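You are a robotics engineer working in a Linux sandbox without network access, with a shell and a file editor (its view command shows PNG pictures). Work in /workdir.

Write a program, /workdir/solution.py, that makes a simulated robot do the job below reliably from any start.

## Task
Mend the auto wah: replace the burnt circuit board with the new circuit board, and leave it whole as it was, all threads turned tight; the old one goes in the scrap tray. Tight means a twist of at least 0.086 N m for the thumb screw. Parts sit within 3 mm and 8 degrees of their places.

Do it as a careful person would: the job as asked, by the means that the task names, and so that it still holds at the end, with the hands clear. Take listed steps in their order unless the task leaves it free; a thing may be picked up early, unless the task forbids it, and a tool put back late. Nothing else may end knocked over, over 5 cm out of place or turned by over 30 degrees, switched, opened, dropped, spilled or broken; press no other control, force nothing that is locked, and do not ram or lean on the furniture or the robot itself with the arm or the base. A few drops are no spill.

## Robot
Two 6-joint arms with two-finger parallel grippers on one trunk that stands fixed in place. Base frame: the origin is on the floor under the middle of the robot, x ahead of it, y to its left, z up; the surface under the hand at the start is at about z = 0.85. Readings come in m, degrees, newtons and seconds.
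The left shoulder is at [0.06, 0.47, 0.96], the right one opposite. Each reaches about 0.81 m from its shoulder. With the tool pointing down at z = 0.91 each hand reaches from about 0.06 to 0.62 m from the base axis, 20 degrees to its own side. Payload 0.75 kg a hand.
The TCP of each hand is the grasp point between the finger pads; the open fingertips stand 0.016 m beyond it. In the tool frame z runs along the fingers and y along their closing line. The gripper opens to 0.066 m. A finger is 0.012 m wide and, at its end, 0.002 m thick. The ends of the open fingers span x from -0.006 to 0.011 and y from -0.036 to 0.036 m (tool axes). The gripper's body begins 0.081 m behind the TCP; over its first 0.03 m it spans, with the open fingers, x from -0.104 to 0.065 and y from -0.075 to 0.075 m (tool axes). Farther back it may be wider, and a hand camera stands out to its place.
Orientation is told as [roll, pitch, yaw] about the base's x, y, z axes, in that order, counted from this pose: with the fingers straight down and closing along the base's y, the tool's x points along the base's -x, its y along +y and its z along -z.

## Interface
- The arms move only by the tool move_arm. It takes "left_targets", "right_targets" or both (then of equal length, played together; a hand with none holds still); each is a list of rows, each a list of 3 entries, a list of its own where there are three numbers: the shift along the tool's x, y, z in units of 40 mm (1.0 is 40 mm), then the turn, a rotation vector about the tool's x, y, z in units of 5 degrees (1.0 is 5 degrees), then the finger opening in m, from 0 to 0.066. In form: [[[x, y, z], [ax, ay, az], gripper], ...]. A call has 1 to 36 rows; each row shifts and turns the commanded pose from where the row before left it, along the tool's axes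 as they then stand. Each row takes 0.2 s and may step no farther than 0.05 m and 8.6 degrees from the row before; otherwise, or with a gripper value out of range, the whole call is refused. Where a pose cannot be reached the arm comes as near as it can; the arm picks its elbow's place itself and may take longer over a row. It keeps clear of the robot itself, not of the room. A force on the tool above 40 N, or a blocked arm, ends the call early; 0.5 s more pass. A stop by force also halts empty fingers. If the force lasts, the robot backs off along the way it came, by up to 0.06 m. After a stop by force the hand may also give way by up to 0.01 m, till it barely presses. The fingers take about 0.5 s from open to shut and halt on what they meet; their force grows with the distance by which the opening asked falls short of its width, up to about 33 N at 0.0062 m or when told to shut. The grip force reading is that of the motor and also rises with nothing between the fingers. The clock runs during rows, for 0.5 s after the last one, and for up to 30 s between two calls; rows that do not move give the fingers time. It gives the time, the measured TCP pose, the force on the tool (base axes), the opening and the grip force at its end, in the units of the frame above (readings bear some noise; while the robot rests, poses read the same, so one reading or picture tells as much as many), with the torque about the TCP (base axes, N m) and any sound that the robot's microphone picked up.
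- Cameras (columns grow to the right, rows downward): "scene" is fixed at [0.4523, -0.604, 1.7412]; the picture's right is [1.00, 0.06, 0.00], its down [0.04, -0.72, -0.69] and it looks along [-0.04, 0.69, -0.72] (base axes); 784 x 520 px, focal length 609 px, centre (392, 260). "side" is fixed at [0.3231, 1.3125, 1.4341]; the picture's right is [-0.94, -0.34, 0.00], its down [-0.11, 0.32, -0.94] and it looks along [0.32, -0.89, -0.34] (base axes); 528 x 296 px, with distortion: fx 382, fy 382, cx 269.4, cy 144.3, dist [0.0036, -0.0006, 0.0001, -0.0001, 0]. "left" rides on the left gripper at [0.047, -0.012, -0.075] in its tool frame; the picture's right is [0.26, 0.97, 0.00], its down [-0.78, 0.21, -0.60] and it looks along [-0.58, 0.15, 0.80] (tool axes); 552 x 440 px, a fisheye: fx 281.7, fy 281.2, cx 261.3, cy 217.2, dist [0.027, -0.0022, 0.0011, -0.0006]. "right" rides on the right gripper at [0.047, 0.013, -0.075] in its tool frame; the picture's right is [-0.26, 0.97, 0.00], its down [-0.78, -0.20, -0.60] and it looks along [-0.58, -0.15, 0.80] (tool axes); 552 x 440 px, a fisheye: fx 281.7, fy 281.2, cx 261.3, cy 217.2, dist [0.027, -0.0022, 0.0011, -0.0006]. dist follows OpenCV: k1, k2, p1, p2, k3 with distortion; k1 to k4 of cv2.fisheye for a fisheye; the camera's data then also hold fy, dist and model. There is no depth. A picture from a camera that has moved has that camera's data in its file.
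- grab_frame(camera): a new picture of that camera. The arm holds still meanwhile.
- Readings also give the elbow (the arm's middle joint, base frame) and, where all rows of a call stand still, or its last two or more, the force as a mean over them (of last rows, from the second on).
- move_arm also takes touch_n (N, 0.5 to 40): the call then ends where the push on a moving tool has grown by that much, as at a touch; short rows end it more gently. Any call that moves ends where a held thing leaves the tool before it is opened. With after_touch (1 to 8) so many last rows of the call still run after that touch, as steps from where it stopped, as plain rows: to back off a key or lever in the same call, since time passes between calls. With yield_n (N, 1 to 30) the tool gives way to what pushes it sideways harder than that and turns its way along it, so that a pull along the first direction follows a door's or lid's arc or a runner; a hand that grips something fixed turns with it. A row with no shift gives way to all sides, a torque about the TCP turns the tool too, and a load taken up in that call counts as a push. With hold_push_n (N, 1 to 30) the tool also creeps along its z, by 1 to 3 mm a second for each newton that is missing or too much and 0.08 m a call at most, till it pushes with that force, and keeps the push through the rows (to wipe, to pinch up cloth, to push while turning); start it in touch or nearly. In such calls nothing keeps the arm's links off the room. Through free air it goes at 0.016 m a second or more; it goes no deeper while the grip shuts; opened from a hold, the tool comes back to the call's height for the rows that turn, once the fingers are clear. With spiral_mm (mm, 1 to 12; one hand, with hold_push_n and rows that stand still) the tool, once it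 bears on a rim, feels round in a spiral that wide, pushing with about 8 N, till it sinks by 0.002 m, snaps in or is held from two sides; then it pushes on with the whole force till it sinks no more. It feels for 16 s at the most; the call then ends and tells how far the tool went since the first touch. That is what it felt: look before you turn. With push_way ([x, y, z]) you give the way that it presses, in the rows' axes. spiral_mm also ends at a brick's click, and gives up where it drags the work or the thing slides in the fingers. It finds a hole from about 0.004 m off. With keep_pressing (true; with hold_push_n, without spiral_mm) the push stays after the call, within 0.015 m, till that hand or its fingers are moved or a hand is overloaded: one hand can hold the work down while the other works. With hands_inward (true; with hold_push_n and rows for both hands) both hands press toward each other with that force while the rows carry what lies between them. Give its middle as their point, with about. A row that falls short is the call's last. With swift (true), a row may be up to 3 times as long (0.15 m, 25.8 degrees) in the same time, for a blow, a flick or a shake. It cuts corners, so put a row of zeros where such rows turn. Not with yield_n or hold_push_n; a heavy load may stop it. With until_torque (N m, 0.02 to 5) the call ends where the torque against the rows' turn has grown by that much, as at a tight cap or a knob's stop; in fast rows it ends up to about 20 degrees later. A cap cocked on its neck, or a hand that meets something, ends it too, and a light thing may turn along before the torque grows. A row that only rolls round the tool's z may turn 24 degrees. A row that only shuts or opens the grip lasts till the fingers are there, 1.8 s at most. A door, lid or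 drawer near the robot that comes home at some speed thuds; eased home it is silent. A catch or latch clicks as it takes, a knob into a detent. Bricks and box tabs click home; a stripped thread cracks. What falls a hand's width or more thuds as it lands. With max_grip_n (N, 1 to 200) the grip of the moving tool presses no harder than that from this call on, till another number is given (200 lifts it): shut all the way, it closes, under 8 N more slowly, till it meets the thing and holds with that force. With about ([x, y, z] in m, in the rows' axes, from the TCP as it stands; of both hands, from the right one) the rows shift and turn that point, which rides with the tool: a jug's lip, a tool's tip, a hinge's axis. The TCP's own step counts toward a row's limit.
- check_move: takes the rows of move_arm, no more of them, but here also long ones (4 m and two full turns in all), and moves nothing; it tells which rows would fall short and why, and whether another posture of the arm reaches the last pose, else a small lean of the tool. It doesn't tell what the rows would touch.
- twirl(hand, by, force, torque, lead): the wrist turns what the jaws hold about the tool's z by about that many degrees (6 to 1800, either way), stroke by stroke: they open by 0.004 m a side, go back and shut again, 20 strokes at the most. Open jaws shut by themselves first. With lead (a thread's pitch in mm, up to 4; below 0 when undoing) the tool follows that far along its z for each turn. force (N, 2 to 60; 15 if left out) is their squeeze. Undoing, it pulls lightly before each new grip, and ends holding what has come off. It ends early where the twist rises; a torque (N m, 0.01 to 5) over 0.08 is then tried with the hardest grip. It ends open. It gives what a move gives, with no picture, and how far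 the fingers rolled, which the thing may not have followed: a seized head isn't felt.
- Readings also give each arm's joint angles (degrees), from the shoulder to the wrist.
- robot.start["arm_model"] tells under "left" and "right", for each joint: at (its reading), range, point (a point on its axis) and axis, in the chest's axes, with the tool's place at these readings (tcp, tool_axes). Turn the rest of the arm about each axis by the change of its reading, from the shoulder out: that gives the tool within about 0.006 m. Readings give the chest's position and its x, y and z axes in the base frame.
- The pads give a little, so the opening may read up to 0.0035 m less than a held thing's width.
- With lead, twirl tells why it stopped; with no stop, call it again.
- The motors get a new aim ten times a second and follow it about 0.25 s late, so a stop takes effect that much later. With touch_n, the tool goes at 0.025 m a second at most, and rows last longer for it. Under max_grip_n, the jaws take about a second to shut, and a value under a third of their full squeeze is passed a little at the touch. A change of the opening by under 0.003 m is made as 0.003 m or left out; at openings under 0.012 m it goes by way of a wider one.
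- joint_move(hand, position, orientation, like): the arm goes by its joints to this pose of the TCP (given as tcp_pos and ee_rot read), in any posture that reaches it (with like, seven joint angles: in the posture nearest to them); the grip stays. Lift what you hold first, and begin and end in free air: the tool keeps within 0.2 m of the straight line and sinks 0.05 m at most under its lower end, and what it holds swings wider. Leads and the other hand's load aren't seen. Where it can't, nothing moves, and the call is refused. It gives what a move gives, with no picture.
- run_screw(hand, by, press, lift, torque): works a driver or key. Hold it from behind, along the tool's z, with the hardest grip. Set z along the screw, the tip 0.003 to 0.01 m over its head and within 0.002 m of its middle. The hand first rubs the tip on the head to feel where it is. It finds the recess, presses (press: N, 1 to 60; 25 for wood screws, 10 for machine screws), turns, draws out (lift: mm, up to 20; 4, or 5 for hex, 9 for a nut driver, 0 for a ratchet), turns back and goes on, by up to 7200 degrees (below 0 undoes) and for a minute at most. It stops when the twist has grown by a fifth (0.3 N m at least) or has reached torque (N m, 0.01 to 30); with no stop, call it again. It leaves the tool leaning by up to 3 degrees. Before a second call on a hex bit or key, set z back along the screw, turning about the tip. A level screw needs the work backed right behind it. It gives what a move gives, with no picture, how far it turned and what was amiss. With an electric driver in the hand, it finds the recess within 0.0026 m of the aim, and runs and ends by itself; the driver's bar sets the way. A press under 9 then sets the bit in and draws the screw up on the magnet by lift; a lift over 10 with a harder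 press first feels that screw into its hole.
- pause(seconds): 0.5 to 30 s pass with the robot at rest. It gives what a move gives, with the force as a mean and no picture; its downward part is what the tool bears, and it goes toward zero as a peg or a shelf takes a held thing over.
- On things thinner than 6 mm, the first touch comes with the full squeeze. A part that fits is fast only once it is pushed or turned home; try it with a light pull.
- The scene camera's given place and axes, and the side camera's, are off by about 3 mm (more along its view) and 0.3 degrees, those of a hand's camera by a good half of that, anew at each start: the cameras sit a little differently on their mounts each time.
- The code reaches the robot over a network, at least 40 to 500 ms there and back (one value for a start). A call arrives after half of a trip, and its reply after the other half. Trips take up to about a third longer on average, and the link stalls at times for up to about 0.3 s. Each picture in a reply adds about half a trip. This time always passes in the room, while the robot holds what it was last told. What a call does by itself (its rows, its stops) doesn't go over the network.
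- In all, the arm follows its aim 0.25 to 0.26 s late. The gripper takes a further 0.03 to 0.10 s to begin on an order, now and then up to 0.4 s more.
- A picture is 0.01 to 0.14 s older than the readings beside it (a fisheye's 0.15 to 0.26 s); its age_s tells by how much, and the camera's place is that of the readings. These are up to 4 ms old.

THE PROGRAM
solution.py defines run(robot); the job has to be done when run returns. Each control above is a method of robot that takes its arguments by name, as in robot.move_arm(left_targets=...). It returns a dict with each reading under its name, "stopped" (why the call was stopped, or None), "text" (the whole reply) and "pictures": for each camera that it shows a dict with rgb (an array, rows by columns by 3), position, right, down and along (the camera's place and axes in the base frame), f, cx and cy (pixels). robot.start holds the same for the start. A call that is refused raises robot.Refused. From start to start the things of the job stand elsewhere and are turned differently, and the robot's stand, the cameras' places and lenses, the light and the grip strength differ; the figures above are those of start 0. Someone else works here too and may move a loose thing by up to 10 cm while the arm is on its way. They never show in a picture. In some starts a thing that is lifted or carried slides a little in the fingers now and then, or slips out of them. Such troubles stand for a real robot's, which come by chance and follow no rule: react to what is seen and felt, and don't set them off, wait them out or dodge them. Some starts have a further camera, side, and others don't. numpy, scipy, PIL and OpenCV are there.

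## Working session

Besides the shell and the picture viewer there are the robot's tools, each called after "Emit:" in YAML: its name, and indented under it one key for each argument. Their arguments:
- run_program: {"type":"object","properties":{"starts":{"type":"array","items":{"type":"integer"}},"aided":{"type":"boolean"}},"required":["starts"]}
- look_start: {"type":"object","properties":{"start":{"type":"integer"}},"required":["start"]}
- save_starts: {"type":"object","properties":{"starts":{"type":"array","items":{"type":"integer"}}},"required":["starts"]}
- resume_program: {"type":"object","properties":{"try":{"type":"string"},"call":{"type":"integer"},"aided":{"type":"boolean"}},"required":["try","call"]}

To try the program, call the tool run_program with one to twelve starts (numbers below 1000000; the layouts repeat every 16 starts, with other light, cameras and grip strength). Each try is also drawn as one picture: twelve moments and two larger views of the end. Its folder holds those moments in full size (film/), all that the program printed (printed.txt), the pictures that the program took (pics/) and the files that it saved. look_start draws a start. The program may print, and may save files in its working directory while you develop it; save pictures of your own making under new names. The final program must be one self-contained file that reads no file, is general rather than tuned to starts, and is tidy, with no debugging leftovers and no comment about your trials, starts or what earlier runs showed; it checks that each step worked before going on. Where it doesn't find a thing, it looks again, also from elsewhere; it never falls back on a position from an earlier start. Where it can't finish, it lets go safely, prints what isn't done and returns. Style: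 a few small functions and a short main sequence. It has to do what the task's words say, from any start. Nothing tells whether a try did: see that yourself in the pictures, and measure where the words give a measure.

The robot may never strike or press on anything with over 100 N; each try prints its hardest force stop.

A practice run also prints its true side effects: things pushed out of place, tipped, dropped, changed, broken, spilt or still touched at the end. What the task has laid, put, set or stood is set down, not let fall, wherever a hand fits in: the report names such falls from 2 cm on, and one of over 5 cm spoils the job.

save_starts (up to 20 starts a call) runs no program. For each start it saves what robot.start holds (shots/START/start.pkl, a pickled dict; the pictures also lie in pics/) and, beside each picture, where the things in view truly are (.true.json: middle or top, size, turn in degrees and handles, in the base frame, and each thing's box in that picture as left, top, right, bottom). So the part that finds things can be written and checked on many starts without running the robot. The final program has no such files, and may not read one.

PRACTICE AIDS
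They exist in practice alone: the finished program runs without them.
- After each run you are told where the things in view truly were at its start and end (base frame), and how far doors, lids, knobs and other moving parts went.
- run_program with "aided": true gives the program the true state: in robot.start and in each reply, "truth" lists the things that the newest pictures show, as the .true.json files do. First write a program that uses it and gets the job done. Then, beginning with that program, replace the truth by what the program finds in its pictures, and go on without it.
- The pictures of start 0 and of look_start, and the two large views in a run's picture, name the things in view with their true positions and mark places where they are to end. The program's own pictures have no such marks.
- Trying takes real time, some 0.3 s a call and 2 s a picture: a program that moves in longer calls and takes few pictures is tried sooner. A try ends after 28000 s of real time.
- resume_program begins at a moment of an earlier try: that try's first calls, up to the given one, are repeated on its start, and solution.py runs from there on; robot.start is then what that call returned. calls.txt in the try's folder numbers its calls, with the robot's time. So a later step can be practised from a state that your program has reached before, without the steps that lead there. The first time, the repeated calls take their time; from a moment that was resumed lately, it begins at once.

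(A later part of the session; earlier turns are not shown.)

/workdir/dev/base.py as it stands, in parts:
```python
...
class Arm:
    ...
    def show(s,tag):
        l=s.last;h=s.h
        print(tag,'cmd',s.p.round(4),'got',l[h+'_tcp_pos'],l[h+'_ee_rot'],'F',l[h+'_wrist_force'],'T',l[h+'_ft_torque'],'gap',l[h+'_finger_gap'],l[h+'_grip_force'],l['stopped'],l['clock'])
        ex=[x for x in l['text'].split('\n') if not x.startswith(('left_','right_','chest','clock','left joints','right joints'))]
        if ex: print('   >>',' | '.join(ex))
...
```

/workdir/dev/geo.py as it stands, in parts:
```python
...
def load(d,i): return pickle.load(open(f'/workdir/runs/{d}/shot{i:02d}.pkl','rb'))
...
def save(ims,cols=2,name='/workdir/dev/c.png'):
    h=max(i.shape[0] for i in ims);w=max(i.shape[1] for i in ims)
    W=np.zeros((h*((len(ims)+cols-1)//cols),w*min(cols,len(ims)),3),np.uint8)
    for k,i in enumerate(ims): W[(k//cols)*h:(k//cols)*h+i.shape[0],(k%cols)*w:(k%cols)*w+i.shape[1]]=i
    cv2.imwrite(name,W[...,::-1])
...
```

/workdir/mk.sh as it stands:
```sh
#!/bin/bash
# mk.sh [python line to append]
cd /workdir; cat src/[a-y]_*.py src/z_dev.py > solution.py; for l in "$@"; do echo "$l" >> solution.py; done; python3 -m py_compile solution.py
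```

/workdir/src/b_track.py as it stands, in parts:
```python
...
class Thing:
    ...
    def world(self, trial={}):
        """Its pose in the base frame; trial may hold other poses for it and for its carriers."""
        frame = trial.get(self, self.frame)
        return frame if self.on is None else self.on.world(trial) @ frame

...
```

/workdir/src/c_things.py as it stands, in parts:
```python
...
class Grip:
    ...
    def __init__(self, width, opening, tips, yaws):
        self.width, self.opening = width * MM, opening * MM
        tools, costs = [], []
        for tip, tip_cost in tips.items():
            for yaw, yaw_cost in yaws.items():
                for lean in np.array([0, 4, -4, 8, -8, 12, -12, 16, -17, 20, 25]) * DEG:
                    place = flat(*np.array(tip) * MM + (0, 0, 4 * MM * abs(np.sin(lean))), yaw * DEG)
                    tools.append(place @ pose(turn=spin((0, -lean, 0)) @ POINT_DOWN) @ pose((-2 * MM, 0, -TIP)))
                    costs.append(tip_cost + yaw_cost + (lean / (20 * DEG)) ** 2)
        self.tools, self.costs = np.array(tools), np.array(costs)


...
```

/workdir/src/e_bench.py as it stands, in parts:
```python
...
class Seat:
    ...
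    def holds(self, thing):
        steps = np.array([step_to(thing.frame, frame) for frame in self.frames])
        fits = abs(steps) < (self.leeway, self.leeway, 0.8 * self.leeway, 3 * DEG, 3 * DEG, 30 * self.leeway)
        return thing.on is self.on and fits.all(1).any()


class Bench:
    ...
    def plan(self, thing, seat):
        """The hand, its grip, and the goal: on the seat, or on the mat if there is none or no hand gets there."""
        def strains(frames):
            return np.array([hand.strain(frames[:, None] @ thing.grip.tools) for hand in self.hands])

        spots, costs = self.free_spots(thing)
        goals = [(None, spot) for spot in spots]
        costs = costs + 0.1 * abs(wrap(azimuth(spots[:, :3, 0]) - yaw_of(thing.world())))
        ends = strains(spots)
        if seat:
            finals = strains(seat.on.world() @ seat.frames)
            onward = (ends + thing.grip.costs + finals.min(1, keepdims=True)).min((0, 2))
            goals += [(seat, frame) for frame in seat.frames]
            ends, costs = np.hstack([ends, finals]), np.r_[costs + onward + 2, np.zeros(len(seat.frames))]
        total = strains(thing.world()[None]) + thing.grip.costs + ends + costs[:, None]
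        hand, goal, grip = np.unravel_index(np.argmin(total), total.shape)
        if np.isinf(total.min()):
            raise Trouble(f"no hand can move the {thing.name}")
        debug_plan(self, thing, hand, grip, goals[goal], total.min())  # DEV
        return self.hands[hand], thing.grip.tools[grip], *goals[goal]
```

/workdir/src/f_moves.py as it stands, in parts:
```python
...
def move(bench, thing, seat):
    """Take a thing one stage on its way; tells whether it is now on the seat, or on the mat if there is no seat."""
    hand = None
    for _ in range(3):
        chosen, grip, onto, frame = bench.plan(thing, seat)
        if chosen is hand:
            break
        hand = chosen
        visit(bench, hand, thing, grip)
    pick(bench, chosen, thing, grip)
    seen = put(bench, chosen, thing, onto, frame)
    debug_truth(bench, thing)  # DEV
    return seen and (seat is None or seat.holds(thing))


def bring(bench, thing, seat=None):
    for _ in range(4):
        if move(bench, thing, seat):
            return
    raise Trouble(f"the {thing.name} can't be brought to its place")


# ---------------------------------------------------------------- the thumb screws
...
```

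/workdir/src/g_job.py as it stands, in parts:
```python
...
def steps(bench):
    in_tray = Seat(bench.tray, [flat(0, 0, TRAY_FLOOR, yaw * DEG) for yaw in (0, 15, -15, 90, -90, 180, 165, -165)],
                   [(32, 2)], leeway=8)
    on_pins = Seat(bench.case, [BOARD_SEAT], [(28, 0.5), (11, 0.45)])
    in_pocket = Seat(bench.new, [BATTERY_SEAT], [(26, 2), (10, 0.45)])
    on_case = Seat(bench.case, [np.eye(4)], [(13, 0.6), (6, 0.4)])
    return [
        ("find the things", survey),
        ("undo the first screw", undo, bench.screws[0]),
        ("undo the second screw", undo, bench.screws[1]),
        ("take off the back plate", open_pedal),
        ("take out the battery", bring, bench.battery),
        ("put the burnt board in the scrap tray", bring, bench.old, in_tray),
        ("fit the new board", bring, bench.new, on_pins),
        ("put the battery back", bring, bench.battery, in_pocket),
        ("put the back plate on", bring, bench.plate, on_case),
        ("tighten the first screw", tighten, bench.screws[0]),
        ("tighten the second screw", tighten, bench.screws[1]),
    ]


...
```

```bash
cd /workdir && python3 - <<'E'
s=open('src/e_bench.py').read()
s=s.replace('''        total = strains(thing.world()[None])''','''        total = strains(thing.world()[None])''')
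s=s.replace("np.r_[costs + onward + 2, np.zeros(len(seat.frames))]","np.r_[costs + np.minimum(onward, 9) + 2, np.zeros(len(seat.frames))]")
open('src/e_bench.py','w').write(s)
s=open('src/f_moves.py').read()
s=s.replace('''    return seen and (seat is None or seat.holds(thing))


def bring(bench, thing, seat=None):
    for _ in range(4):
        if move(bench, thing, seat):
            return
    raise''','''    return seen and (seat is None or seat.holds(thing))


def bring(bench, thing, seat=None):
    if seat and seat.holds(thing):
        return
    for _ in range(4):
        if move(bench, thing, seat):
            return
    raise''')
open('src/f_moves.py','w').write(s)
s=open('src/g_job.py').read()
s=s.replace('''        ("put the burnt board in the scrap tray", bring, bench.old, in_tray),
        ("fit the new board", bring, bench.new, on_pins),
''','''        ("take out the burnt board", move, bench.old, in_tray),
        ("fit the new board", bring, bench.new, on_pins),
        ("put the burnt board in the scrap tray", bring, bench.old, in_tray),
''')
open('src/g_job.py','w').write(s)
E
sed -i 's/(lean \/ (20 \* DEG)) \*\* 2/(lean \/ (16 * DEG)) ** 2/' src/c_things.py
cat > dev/show.py <<'E'
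# show.py run idx,idx,.. [scale] [cols] [crop]
import sys,pickle,glob,cv2,numpy as np
from PIL import Image, ImageDraw
d=glob.glob('/workdir/runs/%s*'%sys.argv[1])[0]
idx=[]
for x in sys.argv[2].split(','):
    a=x.split('-');idx+=list(range(int(a[0]),int(a[-1])+1))
sc=float(sys.argv[3]) if len(sys.argv)>3 else 1
cols=int(sys.argv[4]) if len(sys.argv)>4 else 3
crop=tuple(int(x) for x in sys.argv[5].split(',')) if len(sys.argv)>5 and sys.argv[5]!='-' else None
ims=[]
for i in idx:
    s=pickle.load(open(f'{d}/shot{i:03d}.pkl','rb'))
    im=Image.fromarray(cv2.imdecode(s['pic']['rgb'],1))
    if crop: im=im.crop(crop)
    im=im.resize((int(im.width*sc),int(im.height*sc)),Image.BICUBIC);D=ImageDraw.Draw(im)
    if len(sys.argv)<7:
      for uv,ok,c in s.get('fit',[]):
        for p,o,k in zip((uv+.5-(crop[:2] if crop else 0))*sc,ok,c):
            D.ellipse([p[0]-1,p[1]-1,p[0]+1,p[1]+1],fill=(0,255,0) if o and k else (255,0,0) if o else (255,0,255))
    D.text((3,3),f"{i} {s['cam']} {s['tag']}",fill=(255,0,255))
    ims.append(im)
w=max(i.width for i in ims);h=max(i.height for i in ims)
cols=min(cols,len(ims))
W=Image.new('RGB',(w*cols,h*((len(ims)+cols-1)//cols)))
for k,im in enumerate(ims): W.paste(im,((k%cols)*w,(k//cols)*h))
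W.save('/workdir/dev/c.png')
E
./mk.sh
```

```text
(no output)
```

Emit:
run_program:
  starts: [3]
  aided: true

```text
start 3: the program ran to its end; ended at 441 s after 300 calls; force stops 0; side effects: wah burnt board is still touched; picture: runs/016_start3/film.png
truly, at the start (base frame, m): new circuit board middle [0.289, -0.105, 0.859], turned -79.0 degrees; back plate middle [0.36, 0.07, 0.912], turned -90.0 degrees; thumb screw middle [0.36, 0.121, 0.91], turned -90.0 degrees; thumb screw middle [0.36, 0.019, 0.91], turned -90.0 degrees; wah scrap top [0.434, -0.112, 0.854], turned -72.0 degrees; wah pedal case middle [0.36, 0.07, 0.883], turned -90.0 degrees; scrap tray middle [0.434, -0.112, 0.864], turned -72.0 degrees; nine-volt battery middle [0.585, -0.065, 0.874], turned -117.0 degrees; test button middle [0.614, 0.162, 0.887], slid to -0.0 (shut 0.0, open 0.004); nine-volt battery middle [0.6, 0.03, 0.874], turned -98.0 degrees; battery tester middle [0.63, 0.14, 0.865], turned -90.0 degrees; tip tinner tin lid middle [0.59, 0.33, 0.865], turned -90.0 degrees; nine-volt battery middle [0.645, -0.005, 0.874], turned -56.0 degrees
truly, at the end (base frame, m): new circuit board middle [0.289, -0.105, 0.859], turned -79.0 degrees; blue battery middle [0.463, 0.215, 0.858], turned -90.0 degrees; back plate middle [0.357, 0.248, 0.857], turned -91.0 degrees; thumb screw middle [0.359, 0.298, 0.861], turned -38.0 degrees; thumb screw middle [0.358, 0.196, 0.861], turned -11.0 degrees; burnt circuit board middle [0.287, -0.438, 1.077], turned -162.0 degrees; wah scrap top [0.434, -0.112, 0.854], turned -72.0 degrees; guitar pick middle [0.546, 0.377, 0.851], turned 21.0 degrees; guitar pick middle [0.562, 0.43, 0.851], turned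 -16.0 degrees; tip tinner tin lid middle [0.59, 0.33, 0.865], turned -90.0 degrees; tip tinner tin middle [0.59, 0.33, 0.857], turned -90.0 degrees; old tone pot middle [0.624, 0.42, 0.875], turned -90.0 degrees; jack socket middle [0.626, 0.48, 0.883], turned -90.0 degrees; soldering jig middle [0.63, 0.45, 0.865], turned -90.0 degrees; wah pedal case middle [0.359, 0.07, 0.883], turned -90.0 degrees; scrap tray middle [0.434, -0.112, 0.864], turned -72.0 degrees
truly, parts that move: test button slides from 0 (shut) to 4 (open) mm: -0 at the start, -0 to -0 on the way, -0 at the end
Stopped, as the scrap tray isn't where it was. Not done: take out the burnt board, fit the new board, put the burnt board in the scrap tray, put the battery back, put the back plate on, tighten the first screw, tighten the second screw.
```

```bash
cd /workdir; ls runs/016_start3 | head -20; grep -v "miss" runs/016_start3/log.txt | cut -c1-260
```

```text
calls.txt
ckpt0000.pkl
ckpt0007.pkl
ckpt0106.pkl
ckpt0212.pkl
ckpt0241.pkl
ckpt0272.pkl
film
film.png
log.txt
pics
printed.txt
shot001.pkl
shot002.pkl
shot003.pkl
shot004.pkl
shot005.pkl
shot006.pkl
shot007.pkl
shot008.pkl
   mount left [ 0.0443 -0.0139 -0.0745] 0.9558823529411765
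   mount right [ 0.0474  0.0128 -0.0742] 0.9852941176470589
=== STEP find the things #0 t=0
   search back plate [(0.97, [0.368, 0.067], 180), (0.97, [0.368, 0.067], 0), (0.97, [0.367, 0.071], 0), (0.97, [0.367, 0.071], 180)]
   search new board [(0.6, [0.294, -0.105], 11), (0.19, [0.281, -0.058], -162), (0.22, [0.594, 0.063], -19), (0.19, [0.609, 0.103], 166)]
   search scrap tray [(0.94, [0.444, -0.099], 18), (0.94, [0.444, -0.099], -162), (0.38, [0.451, -0.134], 18), (0.38, [0.451, -0.134], -162)]
   LOOK 1 #7 left [ 0.1 -0.1 -1.2  1.4 -2.3 -1.4] plate 0.91 [0.0, 0.0, 0.0] [0.0, 0.0, 0.0] | case 1.00 [358.9, 70.8, 908.0] [0.0, 0.0, -0.1]
=== STEP undo the first screw #7 t=10
   LOOK 2 #10 left [ 0.2  0.1 -1.   2.  -2.2 -1.6] plate 0.98 [0.0, 0.0, 0.0] [0.0, 0.0, 0.0] | screw 1.00 [-0.1, 51.0, 2.4] [0.0, 0.0, 0.0] | screw 1.00 [-0.0, -51.0, 2.7] [0.0, 0.0, 0.0]
   LOOK 3 #14 left [ 0.2 -0.1 -1.   2.1 -1.8 -1.8] plate 0.97 [0.0, 0.0, 0.0] [0.0, 0.0, 0.0] | screw 0.91 [-0.1, 50.9, 2.4] [0.0, 0.0, 0.0] | screw 1.00 [-0.1, -51.0, 2.6] [0.0, 0.0, 0.0]
   LOOK 4 #20 left [ 0.4 -0.4 -1.   1.8 -1.7 -2.1] plate 0.89 [0.0, 0.0, 0.0] [0.0, 0.0, 0.0] | screw 0.84 [-0.0, 50.9, 2.7] [0.0, 0.0, 0.0] | screw 1.00 [0.0, -51.0, 2.8] [0.0, 0.0, 0.0]
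   screw at [-0.02 50.89  2.71] gap 0.0144
   LOOK 5 #28 left [ 0.5 -0.3 -0.9  1.8 -1.7 -2. ] plate 0.87 [0.0, 0.0, 0.0] [0.0, 0.0, 0.0] | screw 0.84 [0.0, 50.9, 3.5] [0.0, 0.0, 0.0] | screw 1.00 [0.1, -51.0, 2.9] [0.0, 0.0, 0.0]
   screw at [ 0.03 50.89  3.47] gap 0.0144
   LOOK 6 #36 left [ 0.1 -0.3 -0.8  1.8 -1.8 -2. ] plate 0.88 [0.0, 0.0, 0.0] [0.0, 0.0, 0.0] | screw 0.81 [0.1, 50.9, 4.2] [0.0, 0.0, 0.0] | screw 1.00 [0.2, -50.9, 3.0] [0.0, 0.0, 0.0]
   screw at [ 0.09 50.89  4.25] gap 0.0144
   LOOK 7 #45 left [-0.6  0.  -0.9  1.9 -1.8 -2. ] plate 0.91 [0.0, 0.0, 0.0] [0.0, 0.0, 0.0] | screw 0.81 [0.2, 50.8, 5.1] [0.0, 0.0, 0.0] | screw 0.97 [0.2, -50.8, 3.0] [0.0, 0.0, 0.0]
   screw at [ 0.19 50.83  5.07] gap 0.0144
   LOOK 8 #54 left [-0.6 -0.4 -0.7  1.9 -1.7 -2.2] plate 0.90 [0.0, 0.0, 0.0] [0.0, 0.0, 0.0] | screw 0.84 [0.2, 50.8, 5.7] [0.0, 0.0, 0.0] | screw 0.97 [0.2, -50.7, 3.1] [0.0, 0.0, 0.0]
   screw at [ 0.21 50.8   5.74] gap 0.0144
   LOOK 9 #63 left [-0.  -0.7 -0.9  1.9 -1.6 -2. ] plate 0.90 [0.0, 0.0, 0.0] [0.0, 0.0, 0.0] | screw 0.88 [0.2, 50.8, 6.5] [0.0, 0.0, 0.0] | screw 1.00 [0.3, -50.7, 3.1] [0.0, 0.0, 0.0]
   screw at [ 0.25 50.76  6.45] gap 0.0144
   LOOK 10 #71 left [ 0.1 -0.7 -0.6  1.8 -1.7 -2. ] plate 0.94 [0.0, 0.0, 0.0] [0.0, 0.0, 0.0] | screw 0.84 [0.3, 50.8, 7.2] [0.0, 0.0, 0.0] | screw 1.00 [0.3, -50.6, 3.2] [0.0, 0.0, 0.0]
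   screw at [ 0.26 50.77  7.24] gap 0.0144
   LOOK 11 #80 left [ 0.5 -0.3 -0.8  1.8 -1.7 -2. ] plate 0.92 [0.0, 0.0, 0.0] [0.0, 0.0, 0.0] | screw 0.84 [0.3, 50.8, 7.4] [0.0, 0.0, 0.0] | screw 0.94 [0.3, -50.6, 3.2] [0.0, 0.0, 0.0]
   screw at [ 0.33 50.76  7.42] gap 0.0144
   LOOK 12 #89 left [ 0.6 -0.5 -0.8  1.9 -1.6 -2. ] plate 0.93 [0.0, 0.0, 0.0] [0.0, 0.0, 0.0] | screw 0.88 [0.3, 50.9, 8.1] [0.0, 0.0, 0.0] | screw 0.94 [0.4, -50.5, 3.3] [0.0, 0.0, 0.0]
   screw at [ 0.33 50.92  8.12] gap 0.0144
   LOOK 13 #101 left [ 0.5 -0.5 -0.8  1.9 -1.6 -2. ] plate 0.92 [0.0, 0.0, 0.0] [0.0, 0.0, 0.0] | screw 0.88 [0.4, 51.0, 8.0] [0.0, 0.0, 0.0] | screw 1.00 [0.4, -50.4, 3.3] [0.0, 0.0, 0.0]
   screw at [ 0.36 50.99  8.02] gap 0.0144
=== STEP undo the second screw #106 t=165
   LOOK 14 #111 left [ 0.5 -0.6 -1.4  1.5 -2.  -1.2] plate 0.96 [0.0, 0.0, 0.0] [0.0, 0.0, 0.0] | screw 1.00 [0.1, 51.0, 6.3] [0.0, 0.0, 0.0] | screw 0.81 [0.3, -50.8, 2.0] [0.0, 0.0, 0.0]
   LOOK 15 #114 left [ 0.2 -0.6 -1.4  1.4 -1.8 -1.3] plate 0.93 [0.0, 0.0, 0.0] [0.0, 0.0, 0.0] | screw 1.00 [-0.1, 51.1, 6.2] [0.0, 0.0, 0.0] | screw 0.81 [0.1, -51.0, 2.4] [0.0, 0.0, 0.0]
   LOOK 16 #119 left [-1.4 -0.5 -1.7  1.2 -1.8 -1.4] plate 0.90 [0.0, 0.0, 0.0] [0.0, 0.0, 0.0] | screw 0.00 [-0.1, 51.1, 6.2] [0.0, 0.0, 0.0] | screw 0.66 [0.2, -51.2, 2.6] [0.0, 0.0, 0.0]
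   screw at [  0.18 -51.16   2.58] gap 0.0144
   LOOK 17 #134 left [-0.7 -0.8 -1.4  1.3 -2.  -1.3] plate 0.91 [0.0, 0.0, 0.0] [0.0, 0.0, 0.0] | screw 0.00 [-0.1, 51.1, 6.2] [0.0, 0.0, 0.0] | screw 0.69 [0.2, -51.3, 3.6] [0.0, 0.0, 0.0]
   screw at [  0.17 -51.27   3.61] gap 0.0144
   LOOK 18 #147 left [-0.6 -1.  -1.7  1.3 -2.4 -1. ] plate 0.93 [0.0, 0.0, 0.0] [0.0, 0.0, 0.0] | screw 0.00 [-0.1, 51.1, 6.2] [0.0, 0.0, 0.0] | screw 0.72 [0.2, -51.4, 4.3] [0.0, 0.0, 0.0]
   screw at [  0.19 -51.36   4.27] gap 0.0144
   LOOK 19 #155 left [-0.7 -1.1 -1.5  1.3 -2.3 -1.1] plate 0.97 [0.0, 0.0, 0.0] [0.0, 0.0, 0.0] | screw 0.00 [-0.1, 51.1, 6.2] [0.0, 0.0, 0.0] | screw 0.75 [0.2, -51.5, 5.2] [0.0, 0.0, 0.0]
   screw at [  0.16 -51.52   5.23] gap 0.0144
   LOOK 20 #165 left [-0.6 -1.3 -1.3  1.2 -2.7 -1.3] plate 0.97 [0.0, 0.0, 0.0] [0.0, 0.0, 0.0] | screw 0.00 [-0.1, 51.1, 6.2] [0.0, 0.0, 0.0] | screw 0.78 [0.2, -51.5, 6.2] [0.0, 0.0, 0.0]
   screw at [  0.22 -51.46   6.16] gap 0.0144
   LOOK 21 #174 left [-1.2 -0.7 -1.1  1.3 -2.8 -1.6] plate 0.96 [0.0, 0.0, 0.0] [0.0, 0.0, 0.0] | screw 0.00 [-0.1, 51.1, 6.2] [0.0, 0.0, 0.0] | screw 0.72 [0.3, -51.5, 6.9] [0.0, 0.0, 0.0]
   screw at [  0.26 -51.49   6.92] gap 0.0144
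   LOOK 22 #184 left [-0.8 -0.6 -1.1  1.2 -3.  -1.3] plate 0.99 [0.0, 0.0, 0.0] [0.0, 0.0, 0.0] | screw 0.00 [-0.1, 51.1, 6.2] [0.0, 0.0, 0.0] | screw 0.78 [0.3, -51.5, 7.8] [0.0, 0.0, 0.0]
   screw at [  0.28 -51.51   7.8 ] gap 0.0144
   LOOK 23 #194 left [-1.2 -1.2 -1.1  1.3 -3.2 -1.2] plate 0.97 [0.0, 0.0, 0.0] [0.0, 0.0, 0.0] | screw 0.00 [-0.1, 51.1, 6.2] [0.0, 0.0, 0.0] | screw 0.81 [0.4, -51.3, 8.6] [0.0, 0.0, 0.0]
   screw at [  0.35 -51.31   8.65] gap 0.0144
   LOOK 24 #203 left [-1.5 -1.1 -1.1  1.2 -3.2 -1.6] plate 0.93 [0.0, 0.0, 0.0] [0.0, 0.0, 0.0] | screw 0.00 [-0.1, 51.1, 6.2] [0.0, 0.0, 0.0] | screw 0.78 [0.4, -51.3, 8.4] [0.0, 0.0, 0.0]
   screw at [  0.43 -51.33   8.41] gap 0.0144
=== STEP take off the back plate #212 t=322
   PLAN back plate left yaw 0 lean 0 to None [0.3589 0.2458 0.853 ] 0 cost 0.35
   LOOK 25 #217 left [ 0.3 -0.  -1.6  1.4 -2.4 -1.6] plate 0.91 [0.0, 0.0, 0.0] [0.0, 0.0, 0.0] | screw 1.00 [0.1, 51.0, 6.7] [0.0, 0.0, 0.0] | screw 0.90 [0.4, -51.2, 5.5] [0.0, 0.0, 0.0]
   PLAN back plate left yaw 0 lean 0 to None [0.3589 0.2458 0.853 ] 0 cost 0.35
   LOOK 26 #220 left [ 0.1 -0.4 -2.1  1.9 -2.6 -1.8] plate 0.93 [0.0, 0.0, 0.0] [0.0, 0.0, 0.0] | screw 1.00 [-0.0, 51.0, 6.7] [0.0, 0.0, 0.0] | screw 0.79 [0.2, -51.2, 4.7] [0.0, 0.0, 0.0]
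   LOOK 27 #223 left [ 0.3 -0.2 -1.6  1.5 -2.2 -1.9] plate 0.96 [0.0, 0.0, 0.0] [0.0, 0.0, 0.0] | screw 0.80 [0.0, 51.0, 6.9] [0.0, 0.0, 0.0] | screw 0.91 [0.3, -51.2, 5.8] [0.0, 0.0, 0.0]
#225 gripped left t=338.2 tool [0.3602 0.0702 0.9307] [-2.0, 2.4, 1.6] F [1.2, -1.0, -0.3] T [-0.09, -0.05, -0.01] gap 0.0353 33.2 
   LOOK 28 #231 left [ 0.3 -0.2 -1.6  1.5 -2.2 -1.9] plate 0.97 [-1.0, -0.1, -22.7] [0.6, -0.3, 0.2]
#234 down left t=352.2 tool [0.3591 0.247  0.875 ] [-2.4, 2.3, 1.7] F [-1.1, -0.7, 4.1] T [0.14, -0.08, -0.06] gap 0.0353 33.0 
   LOOK 29 #240 left [ 0.4 -0.2 -1.   1.9 -1.8 -1.9] plate 0.99 [357.0, 246.5, 853.0] [0.0, 0.0, -0.3] | screw 1.00 [0.3, 50.8, 8.2] [0.0, 0.0, 0.0] | screw 0.83 [0.5, -51.2, 8.6] [0.0, 0.0, 0.0]
   TRUE new circuit board [0.289, -0.105, 0.859] -79.0 0 [0.85, 0.868]
   TRUE blue battery [0.359, 0.054, 0.894] -90.0 0 [0.886, 0.903]
   TRUE back plate [0.357, 0.248, 0.857] -91.0 0 [0.85, 0.864]
   TRUE thumb screw [0.359, 0.298, 0.861] -38.0 0 [0.85, 0.872]
   TRUE thumb screw [0.358, 0.196, 0.861] -11.0 0 [0.85, 0.872]
   TRUE burnt circuit board [0.36, 0.07, 0.893] -90.0 0 [0.884, 0.902]
   TRUE wah pedal case [0.36, 0.07, 0.883] -90.0 0 [0.858, 0.908]
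=== STEP take out the battery #241 t=359
   PLAN battery left yaw 0 lean 0 to None [0.4639 0.2158 0.85  ] 0 cost 0.36
   LOOK 30 #246 left [ 0.3 -0.5 -1.5  1.8 -2.2 -1.4] battery 0.82 [0.3, -15.7, 1.6] [0.0, 0.0, -0.2] | board 0.90 [-0.1, 0.1, -24.0] [0.0, 0.0, -0.2] | case 0.94 [358.9, 70.8, 908.0] [0.0, 0.0, -0.1]
   PLAN battery left yaw 0 lean 0 to None [0.4639 0.2158 0.85  ] 0 cost 0.36
   LOOK 31 #249 left [ 0.3 -0.2 -1.6  1.7 -2.2 -1.8] battery 0.67 [0.6, -15.7, 1.6] [0.0, 0.0, 0.1] | board 0.80 [-0.0, 0.1, -24.0] [0.0, 0.0, -0.1] | case 0.90 [358.9, 70.8, 908.0] [0.0, 0.0, -0.1]
   LOOK 32 #253 left [ 0.3 -0.2 -1.5  1.7 -2.1 -1.9] battery 0.63 [-0.1, -15.8, 1.6] [0.0, 0.0, -0.1] | board 0.82 [-0.0, 0.2, -24.0] [0.0, 0.0, -0.1] | case 0.90 [358.9, 70.8, 908.0] [0.0, 0.0, -0.1]
#257 gripped left t=378.6 tool [0.3607 0.0545 0.9064] [-1.7, 2.0, 1.4] F [0.6, -0.3, 0.6] T [-0.11, -0.03, -0.02] gap 0.0252 32.9 
   LOOK 33 #263 left [ 0.3 -0.2 -1.5  1.7 -2.1 -1.9] battery 0.89 [-1.8, 0.1, -21.1] [0.2, 0.1, -0.2]
#265 down left t=392.6 tool [0.4647 0.2151 0.8701] [-2.3, 2.2, 1.9] F [1.5, 0.2, 4.8] T [0.25, 0.14, -0.06] gap 0.0252 33.2 
   LOOK 34 #271 left [ 0.3 -0.2  2.1  5.2 -1.  -2. ] battery 0.78 [464.1, 217.7, 850.0] [0.0, 0.0, -0.2]
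   TRUE new circuit board [0.289, -0.105, 0.859] -79.0 0 [0.85, 0.868]
   TRUE blue battery [0.463, 0.215, 0.858] -90.0 0 [0.85, 0.867]
   TRUE back plate [0.357, 0.248, 0.857] -91.0 0 [0.85, 0.864]
   TRUE thumb screw [0.359, 0.298, 0.861] -38.0 0 [0.85, 0.872]
   TRUE thumb screw [0.358, 0.196, 0.861] -11.0 0 [0.85, 0.872]
   TRUE burnt circuit board [0.359, 0.07, 0.893] -90.0 0 [0.884, 0.902]
   TRUE wah pedal case [0.359, 0.07, 0.883] -90.0 0 [0.858, 0.908]
=== STEP take out the burnt board #272 t=400
   PLAN burnt board right yaw 75 lean 25 to scrap tray [0.    0.    0.004] 0 cost 2.66
   LOOK 35 #278 right [-5.4  6.8  1.9  0.6 -4.3  5. ] board 0.69 [-0.2, 0.3, -24.0] [0.0, 0.0, -0.0] | case 0.97 [358.9, 70.8, 908.0] [0.0, 0.0, -0.1]
   PLAN burnt board right yaw 75 lean 25 to scrap tray [0.    0.    0.004] 0 cost 2.80
   LOOK 36 #282 right [-5.7  7.4  1.3  0.3 -4.5  5.1] board 0.67 [0.0, 0.5, -24.0] [0.0, 0.0, -0.1] | case 0.84 [358.9, 70.8, 908.0] [0.0, 0.0, -0.1]
   LOOK 37 #286 right [-5.7  7.6  1.2  0.3 -4.6  5.1] board 0.67 [-0.0, 0.4, -24.0] [0.0, 0.0, 0.0] | case 0.95 [358.9, 70.8, 908.0] [0.0, 0.0, -0.1]
   LOOK 38 #289 right [-5.6  7.8  1.   0.2 -4.6  4.9] board 0.63 [-0.0, 0.2, -24.0] [0.0, 0.0, -0.1] | case 0.88 [358.9, 70.8, 908.0] [0.0, 0.0, -0.1]
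#292 gripped right t=427.5 tool [0.3573 0.0908 0.9049] [3.8, -23.4, 68.3] F [1.1, 2.4, -0.9] T [0.28, -0.07, -0.05] gap 0.0185 33.2 
   LOOK 39 #298 right [-5.6  7.8  1.   0.2 -4.6  4.9] tray 0.50 [443.8, -99.5, 850.0] [0.0, 0.0, 18.0] | board 0.77 [-25.9, -6.6, -10.8] [-24.3, 7.1, -76.2]
   TRUE new circuit board [0.289, -0.105, 0.859] -79.0 0 [0.85, 0.868]
   TRUE blue battery [0.463, 0.215, 0.858] -90.0 0 [0.85, 0.867]
   TRUE back plate [0.357, 0.248, 0.857] -91.0 0 [0.85, 0.864]
   TRUE thumb screw [0.359, 0.298, 0.861] -38.0 0 [0.85, 0.872]
   TRUE thumb screw [0.358, 0.196, 0.861] -11.0 0 [0.85, 0.872]
   TRUE burnt circuit board [0.379, -0.104, 0.958] -72.0 0 [0.949, 0.967]
   TRUE scrap tray [0.434, -0.112, 0.864] -72.0 0 [0.85, 0.878]
   TRUE wah pedal case [0.359, 0.07, 0.883] -90.0 0 [0.858, 0.908]
```

```bash
cd /workdir && python3 dev/show.py 016 39,34,32,23,38,12 1 3; grep -c miss runs/016_start3/log.txt; sed -n '/LOOK 16/,/LOOK 19/p' runs/016_start3/log.txt | cut -c1-120; sed -n '/LOOK 35/,/LOOK 39/p' runs/016_start3/log.txt | cut -c1-120; sed -n 20,45p runs/016_start3/calls.txt | cut -c1-150
```

```text
80
   LOOK 16 #119 left [-1.4 -0.5 -1.7  1.2 -1.8 -1.4] plate 0.90 [0.0, 0.0, 0.0] [0.0, 0.0, 0.0] | screw 0.00 [-0.1, 51.1
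   miss [ 0.8 -1.   0.2 -0.4  0.3 -0.1] bias [ 2.1 -2.5  4.3 -1.1 -0.9  0.5]
   miss [-1.2  0.2  1.3 -0.2  0.8  0.1] bias [ 1.7 -2.4  4.9 -1.1 -0.8  0.5]
   miss [ 0.  -0.9  1.2 -0.5  0.5  0.1] bias [ 1.7 -2.7  5.4 -1.2 -0.8  0.6]
   miss [-0.1  0.9  0.5  0.   0.5 -0.3] bias [ 1.6 -2.3  5.6 -1.2 -0.8  0.4]
   miss [ 0.4 -0.7 -0.2 -0.4  0.5  0.1] bias [ 1.8 -2.6  5.5 -1.3 -0.8  0.5]
   miss [-1.5  1.6 -1.2  0.1  0.9 -0.3] bias [ 1.3 -2.   5.  -1.1 -0.7  0.3]
   miss [ 0.1  0.6 -0.7  0.   0.5 -0. ] bias [ 1.3 -1.8  4.8 -1.  -0.7  0.3]
   screw at [  0.18 -51.16   2.58] gap 0.0144
   LOOK 17 #134 left [-0.7 -0.8 -1.4  1.3 -2.  -1.3] plate 0.91 [0.0, 0.0, 0.0] [0.0, 0.0, 0.0] | screw 0.00 [-0.1, 51.1
   miss [-0.2 -1.2 -0.1 -0.6  0.7 -0. ] bias [ 1.2 -2.3  4.7 -1.1 -0.7  0.3]
   miss [-0.3 -1.  -0.1 -0.5  0.7  0.1] bias [ 1.1 -2.7  4.6 -1.2 -0.7  0.4]
   miss [ 0.1  1.   2.  -0.1  0.6  0.1] bias [ 1.2 -2.3  5.4 -1.1 -0.7  0.4]
   miss [ 1.5 -0.2  0.1 -0.2  0.1 -0. ] bias [ 1.8 -2.3  5.4 -1.2 -0.6  0.4]
   miss [ 0.6  0.5 -0.2  0.1  0.2 -0. ] bias [ 2.  -2.2  5.3 -1.1 -0.7  0.3]
   screw at [  0.17 -51.27   3.61] gap 0.0144
   LOOK 18 #147 left [-0.6 -1.  -1.7  1.3 -2.4 -1. ] plate 0.93 [0.0, 0.0, 0.0] [0.0, 0.0, 0.0] | screw 0.00 [-0.1, 51.1
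   screw at [  0.19 -51.36   4.27] gap 0.0144
   LOOK 19 #155 left [-0.7 -1.1 -1.5  1.3 -2.3 -1.1] plate 0.97 [0.0, 0.0, 0.0] [0.0, 0.0, 0.0] | screw 0.00 [-0.1, 51.1
   LOOK 35 #278 right [-5.4  6.8  1.9  0.6 -4.3  5. ] board 0.69 [-0.2, 0.3, -24.0] [0.0, 0.0, -0.0] | case 0.97 [358.9,
   PLAN burnt board right yaw 75 lean 25 to scrap tray [0.    0.    0.004] 0 cost 2.80
   miss [ 1.7  1.6  7.3  1.1 -0.9 -0.1] bias [ 0.6  0.5  2.   0.4 -0.3 -0. ]
   miss [ 0.7  2.2 10.7  1.1 -0.5 -0.1] bias [ 0.8  1.3  4.   0.8 -0.5 -0.1]
   LOOK 36 #282 right [-5.7  7.4  1.3  0.3 -4.5  5.1] board 0.67 [0.0, 0.5, -24.0] [0.0, 0.0, -0.1] | case 0.84 [358.9, 
   miss [ 1.1  2.   9.7  1.1 -0.2 -0.2] bias [ 1.2  2.   6.   1.2 -0.7 -0.1]
   miss [-0.7 -0.7  3.5  0.   0.1  0.4] bias [ 0.9  1.7  7.4  1.2 -0.8  0.1]
   LOOK 37 #286 right [-5.7  7.6  1.2  0.3 -4.6  5.1] board 0.67 [-0.0, 0.4, -24.0] [0.0, 0.0, 0.0] | case 0.95 [358.9, 
   miss [ 1.4  0.8  0.7  0.2  0.3 -0.4] bias [ 1.4  2.   7.7  1.2 -0.8 -0.1]
   LOOK 38 #289 right [-5.6  7.8  1.   0.2 -4.6  4.9] board 0.63 [-0.0, 0.2, -24.0] [0.0, 0.0, -0.1] | case 0.88 [358.9,
   miss [-0.7  0.2  1.1  0.2  0.7  0.1] bias [ 1.2  2.1  8.2  1.2 -0.7 -0.1]
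#292 gripped right t=427.5 tool [0.3573 0.0908 0.9049] [3.8, -23.4, 68.3] F [1.1, 2.4, -0.9] T [0.28, -0.07, -0.05] gap 
   miss [-0.3  0.2  2.4  0.4 -0.1 -0.1] bias [ 1.   2.1  9.1  1.3 -0.8 -0.1]
   miss [ 0.2  0.   6.   0.1 -0.  -0.1] bias [ 1.1  2.1 11.1  1.4 -0.8 -0.1]
   miss [-0.6 -0.5 -6.7 -0.4  0.2  0. ] bias [ 0.9  2.   9.1  1.2 -0.7 -0.1]
   LOOK 39 #298 right [-5.6  7.8  1.   0.2 -4.6  4.9] tray 0.50 [443.8, -99.5, 850.0] [0.0, 0.0, 18.0] | board 0.77 [-25
20 24.1 s grab_frame
21 25.1 s move_arm
22 26.8 s move_arm
23 30.5 s move_arm
24 31.4 s move_arm
25 32.8 s move_arm
26 36.5 s move_arm
27 37.7 s pause
28 37.8 s grab_frame
29 38.8 s move_arm
30 40.4 s move_arm
31 44.3 s move_arm
32 45.1 s move_arm
33 47.2 s move_arm
34 50.8 s move_arm
35 51.9 s pause
36 52.1 s grab_frame
37 53.1 s move_arm
38 53.9 s move_arm
39 55.6 s move_arm
40 59.2 s move_arm
41 60.0 s move_arm
42 61.8 s move_arm
43 65.5 s move_arm
44 66.7 s pause
45 66.8 s grab_frame
```

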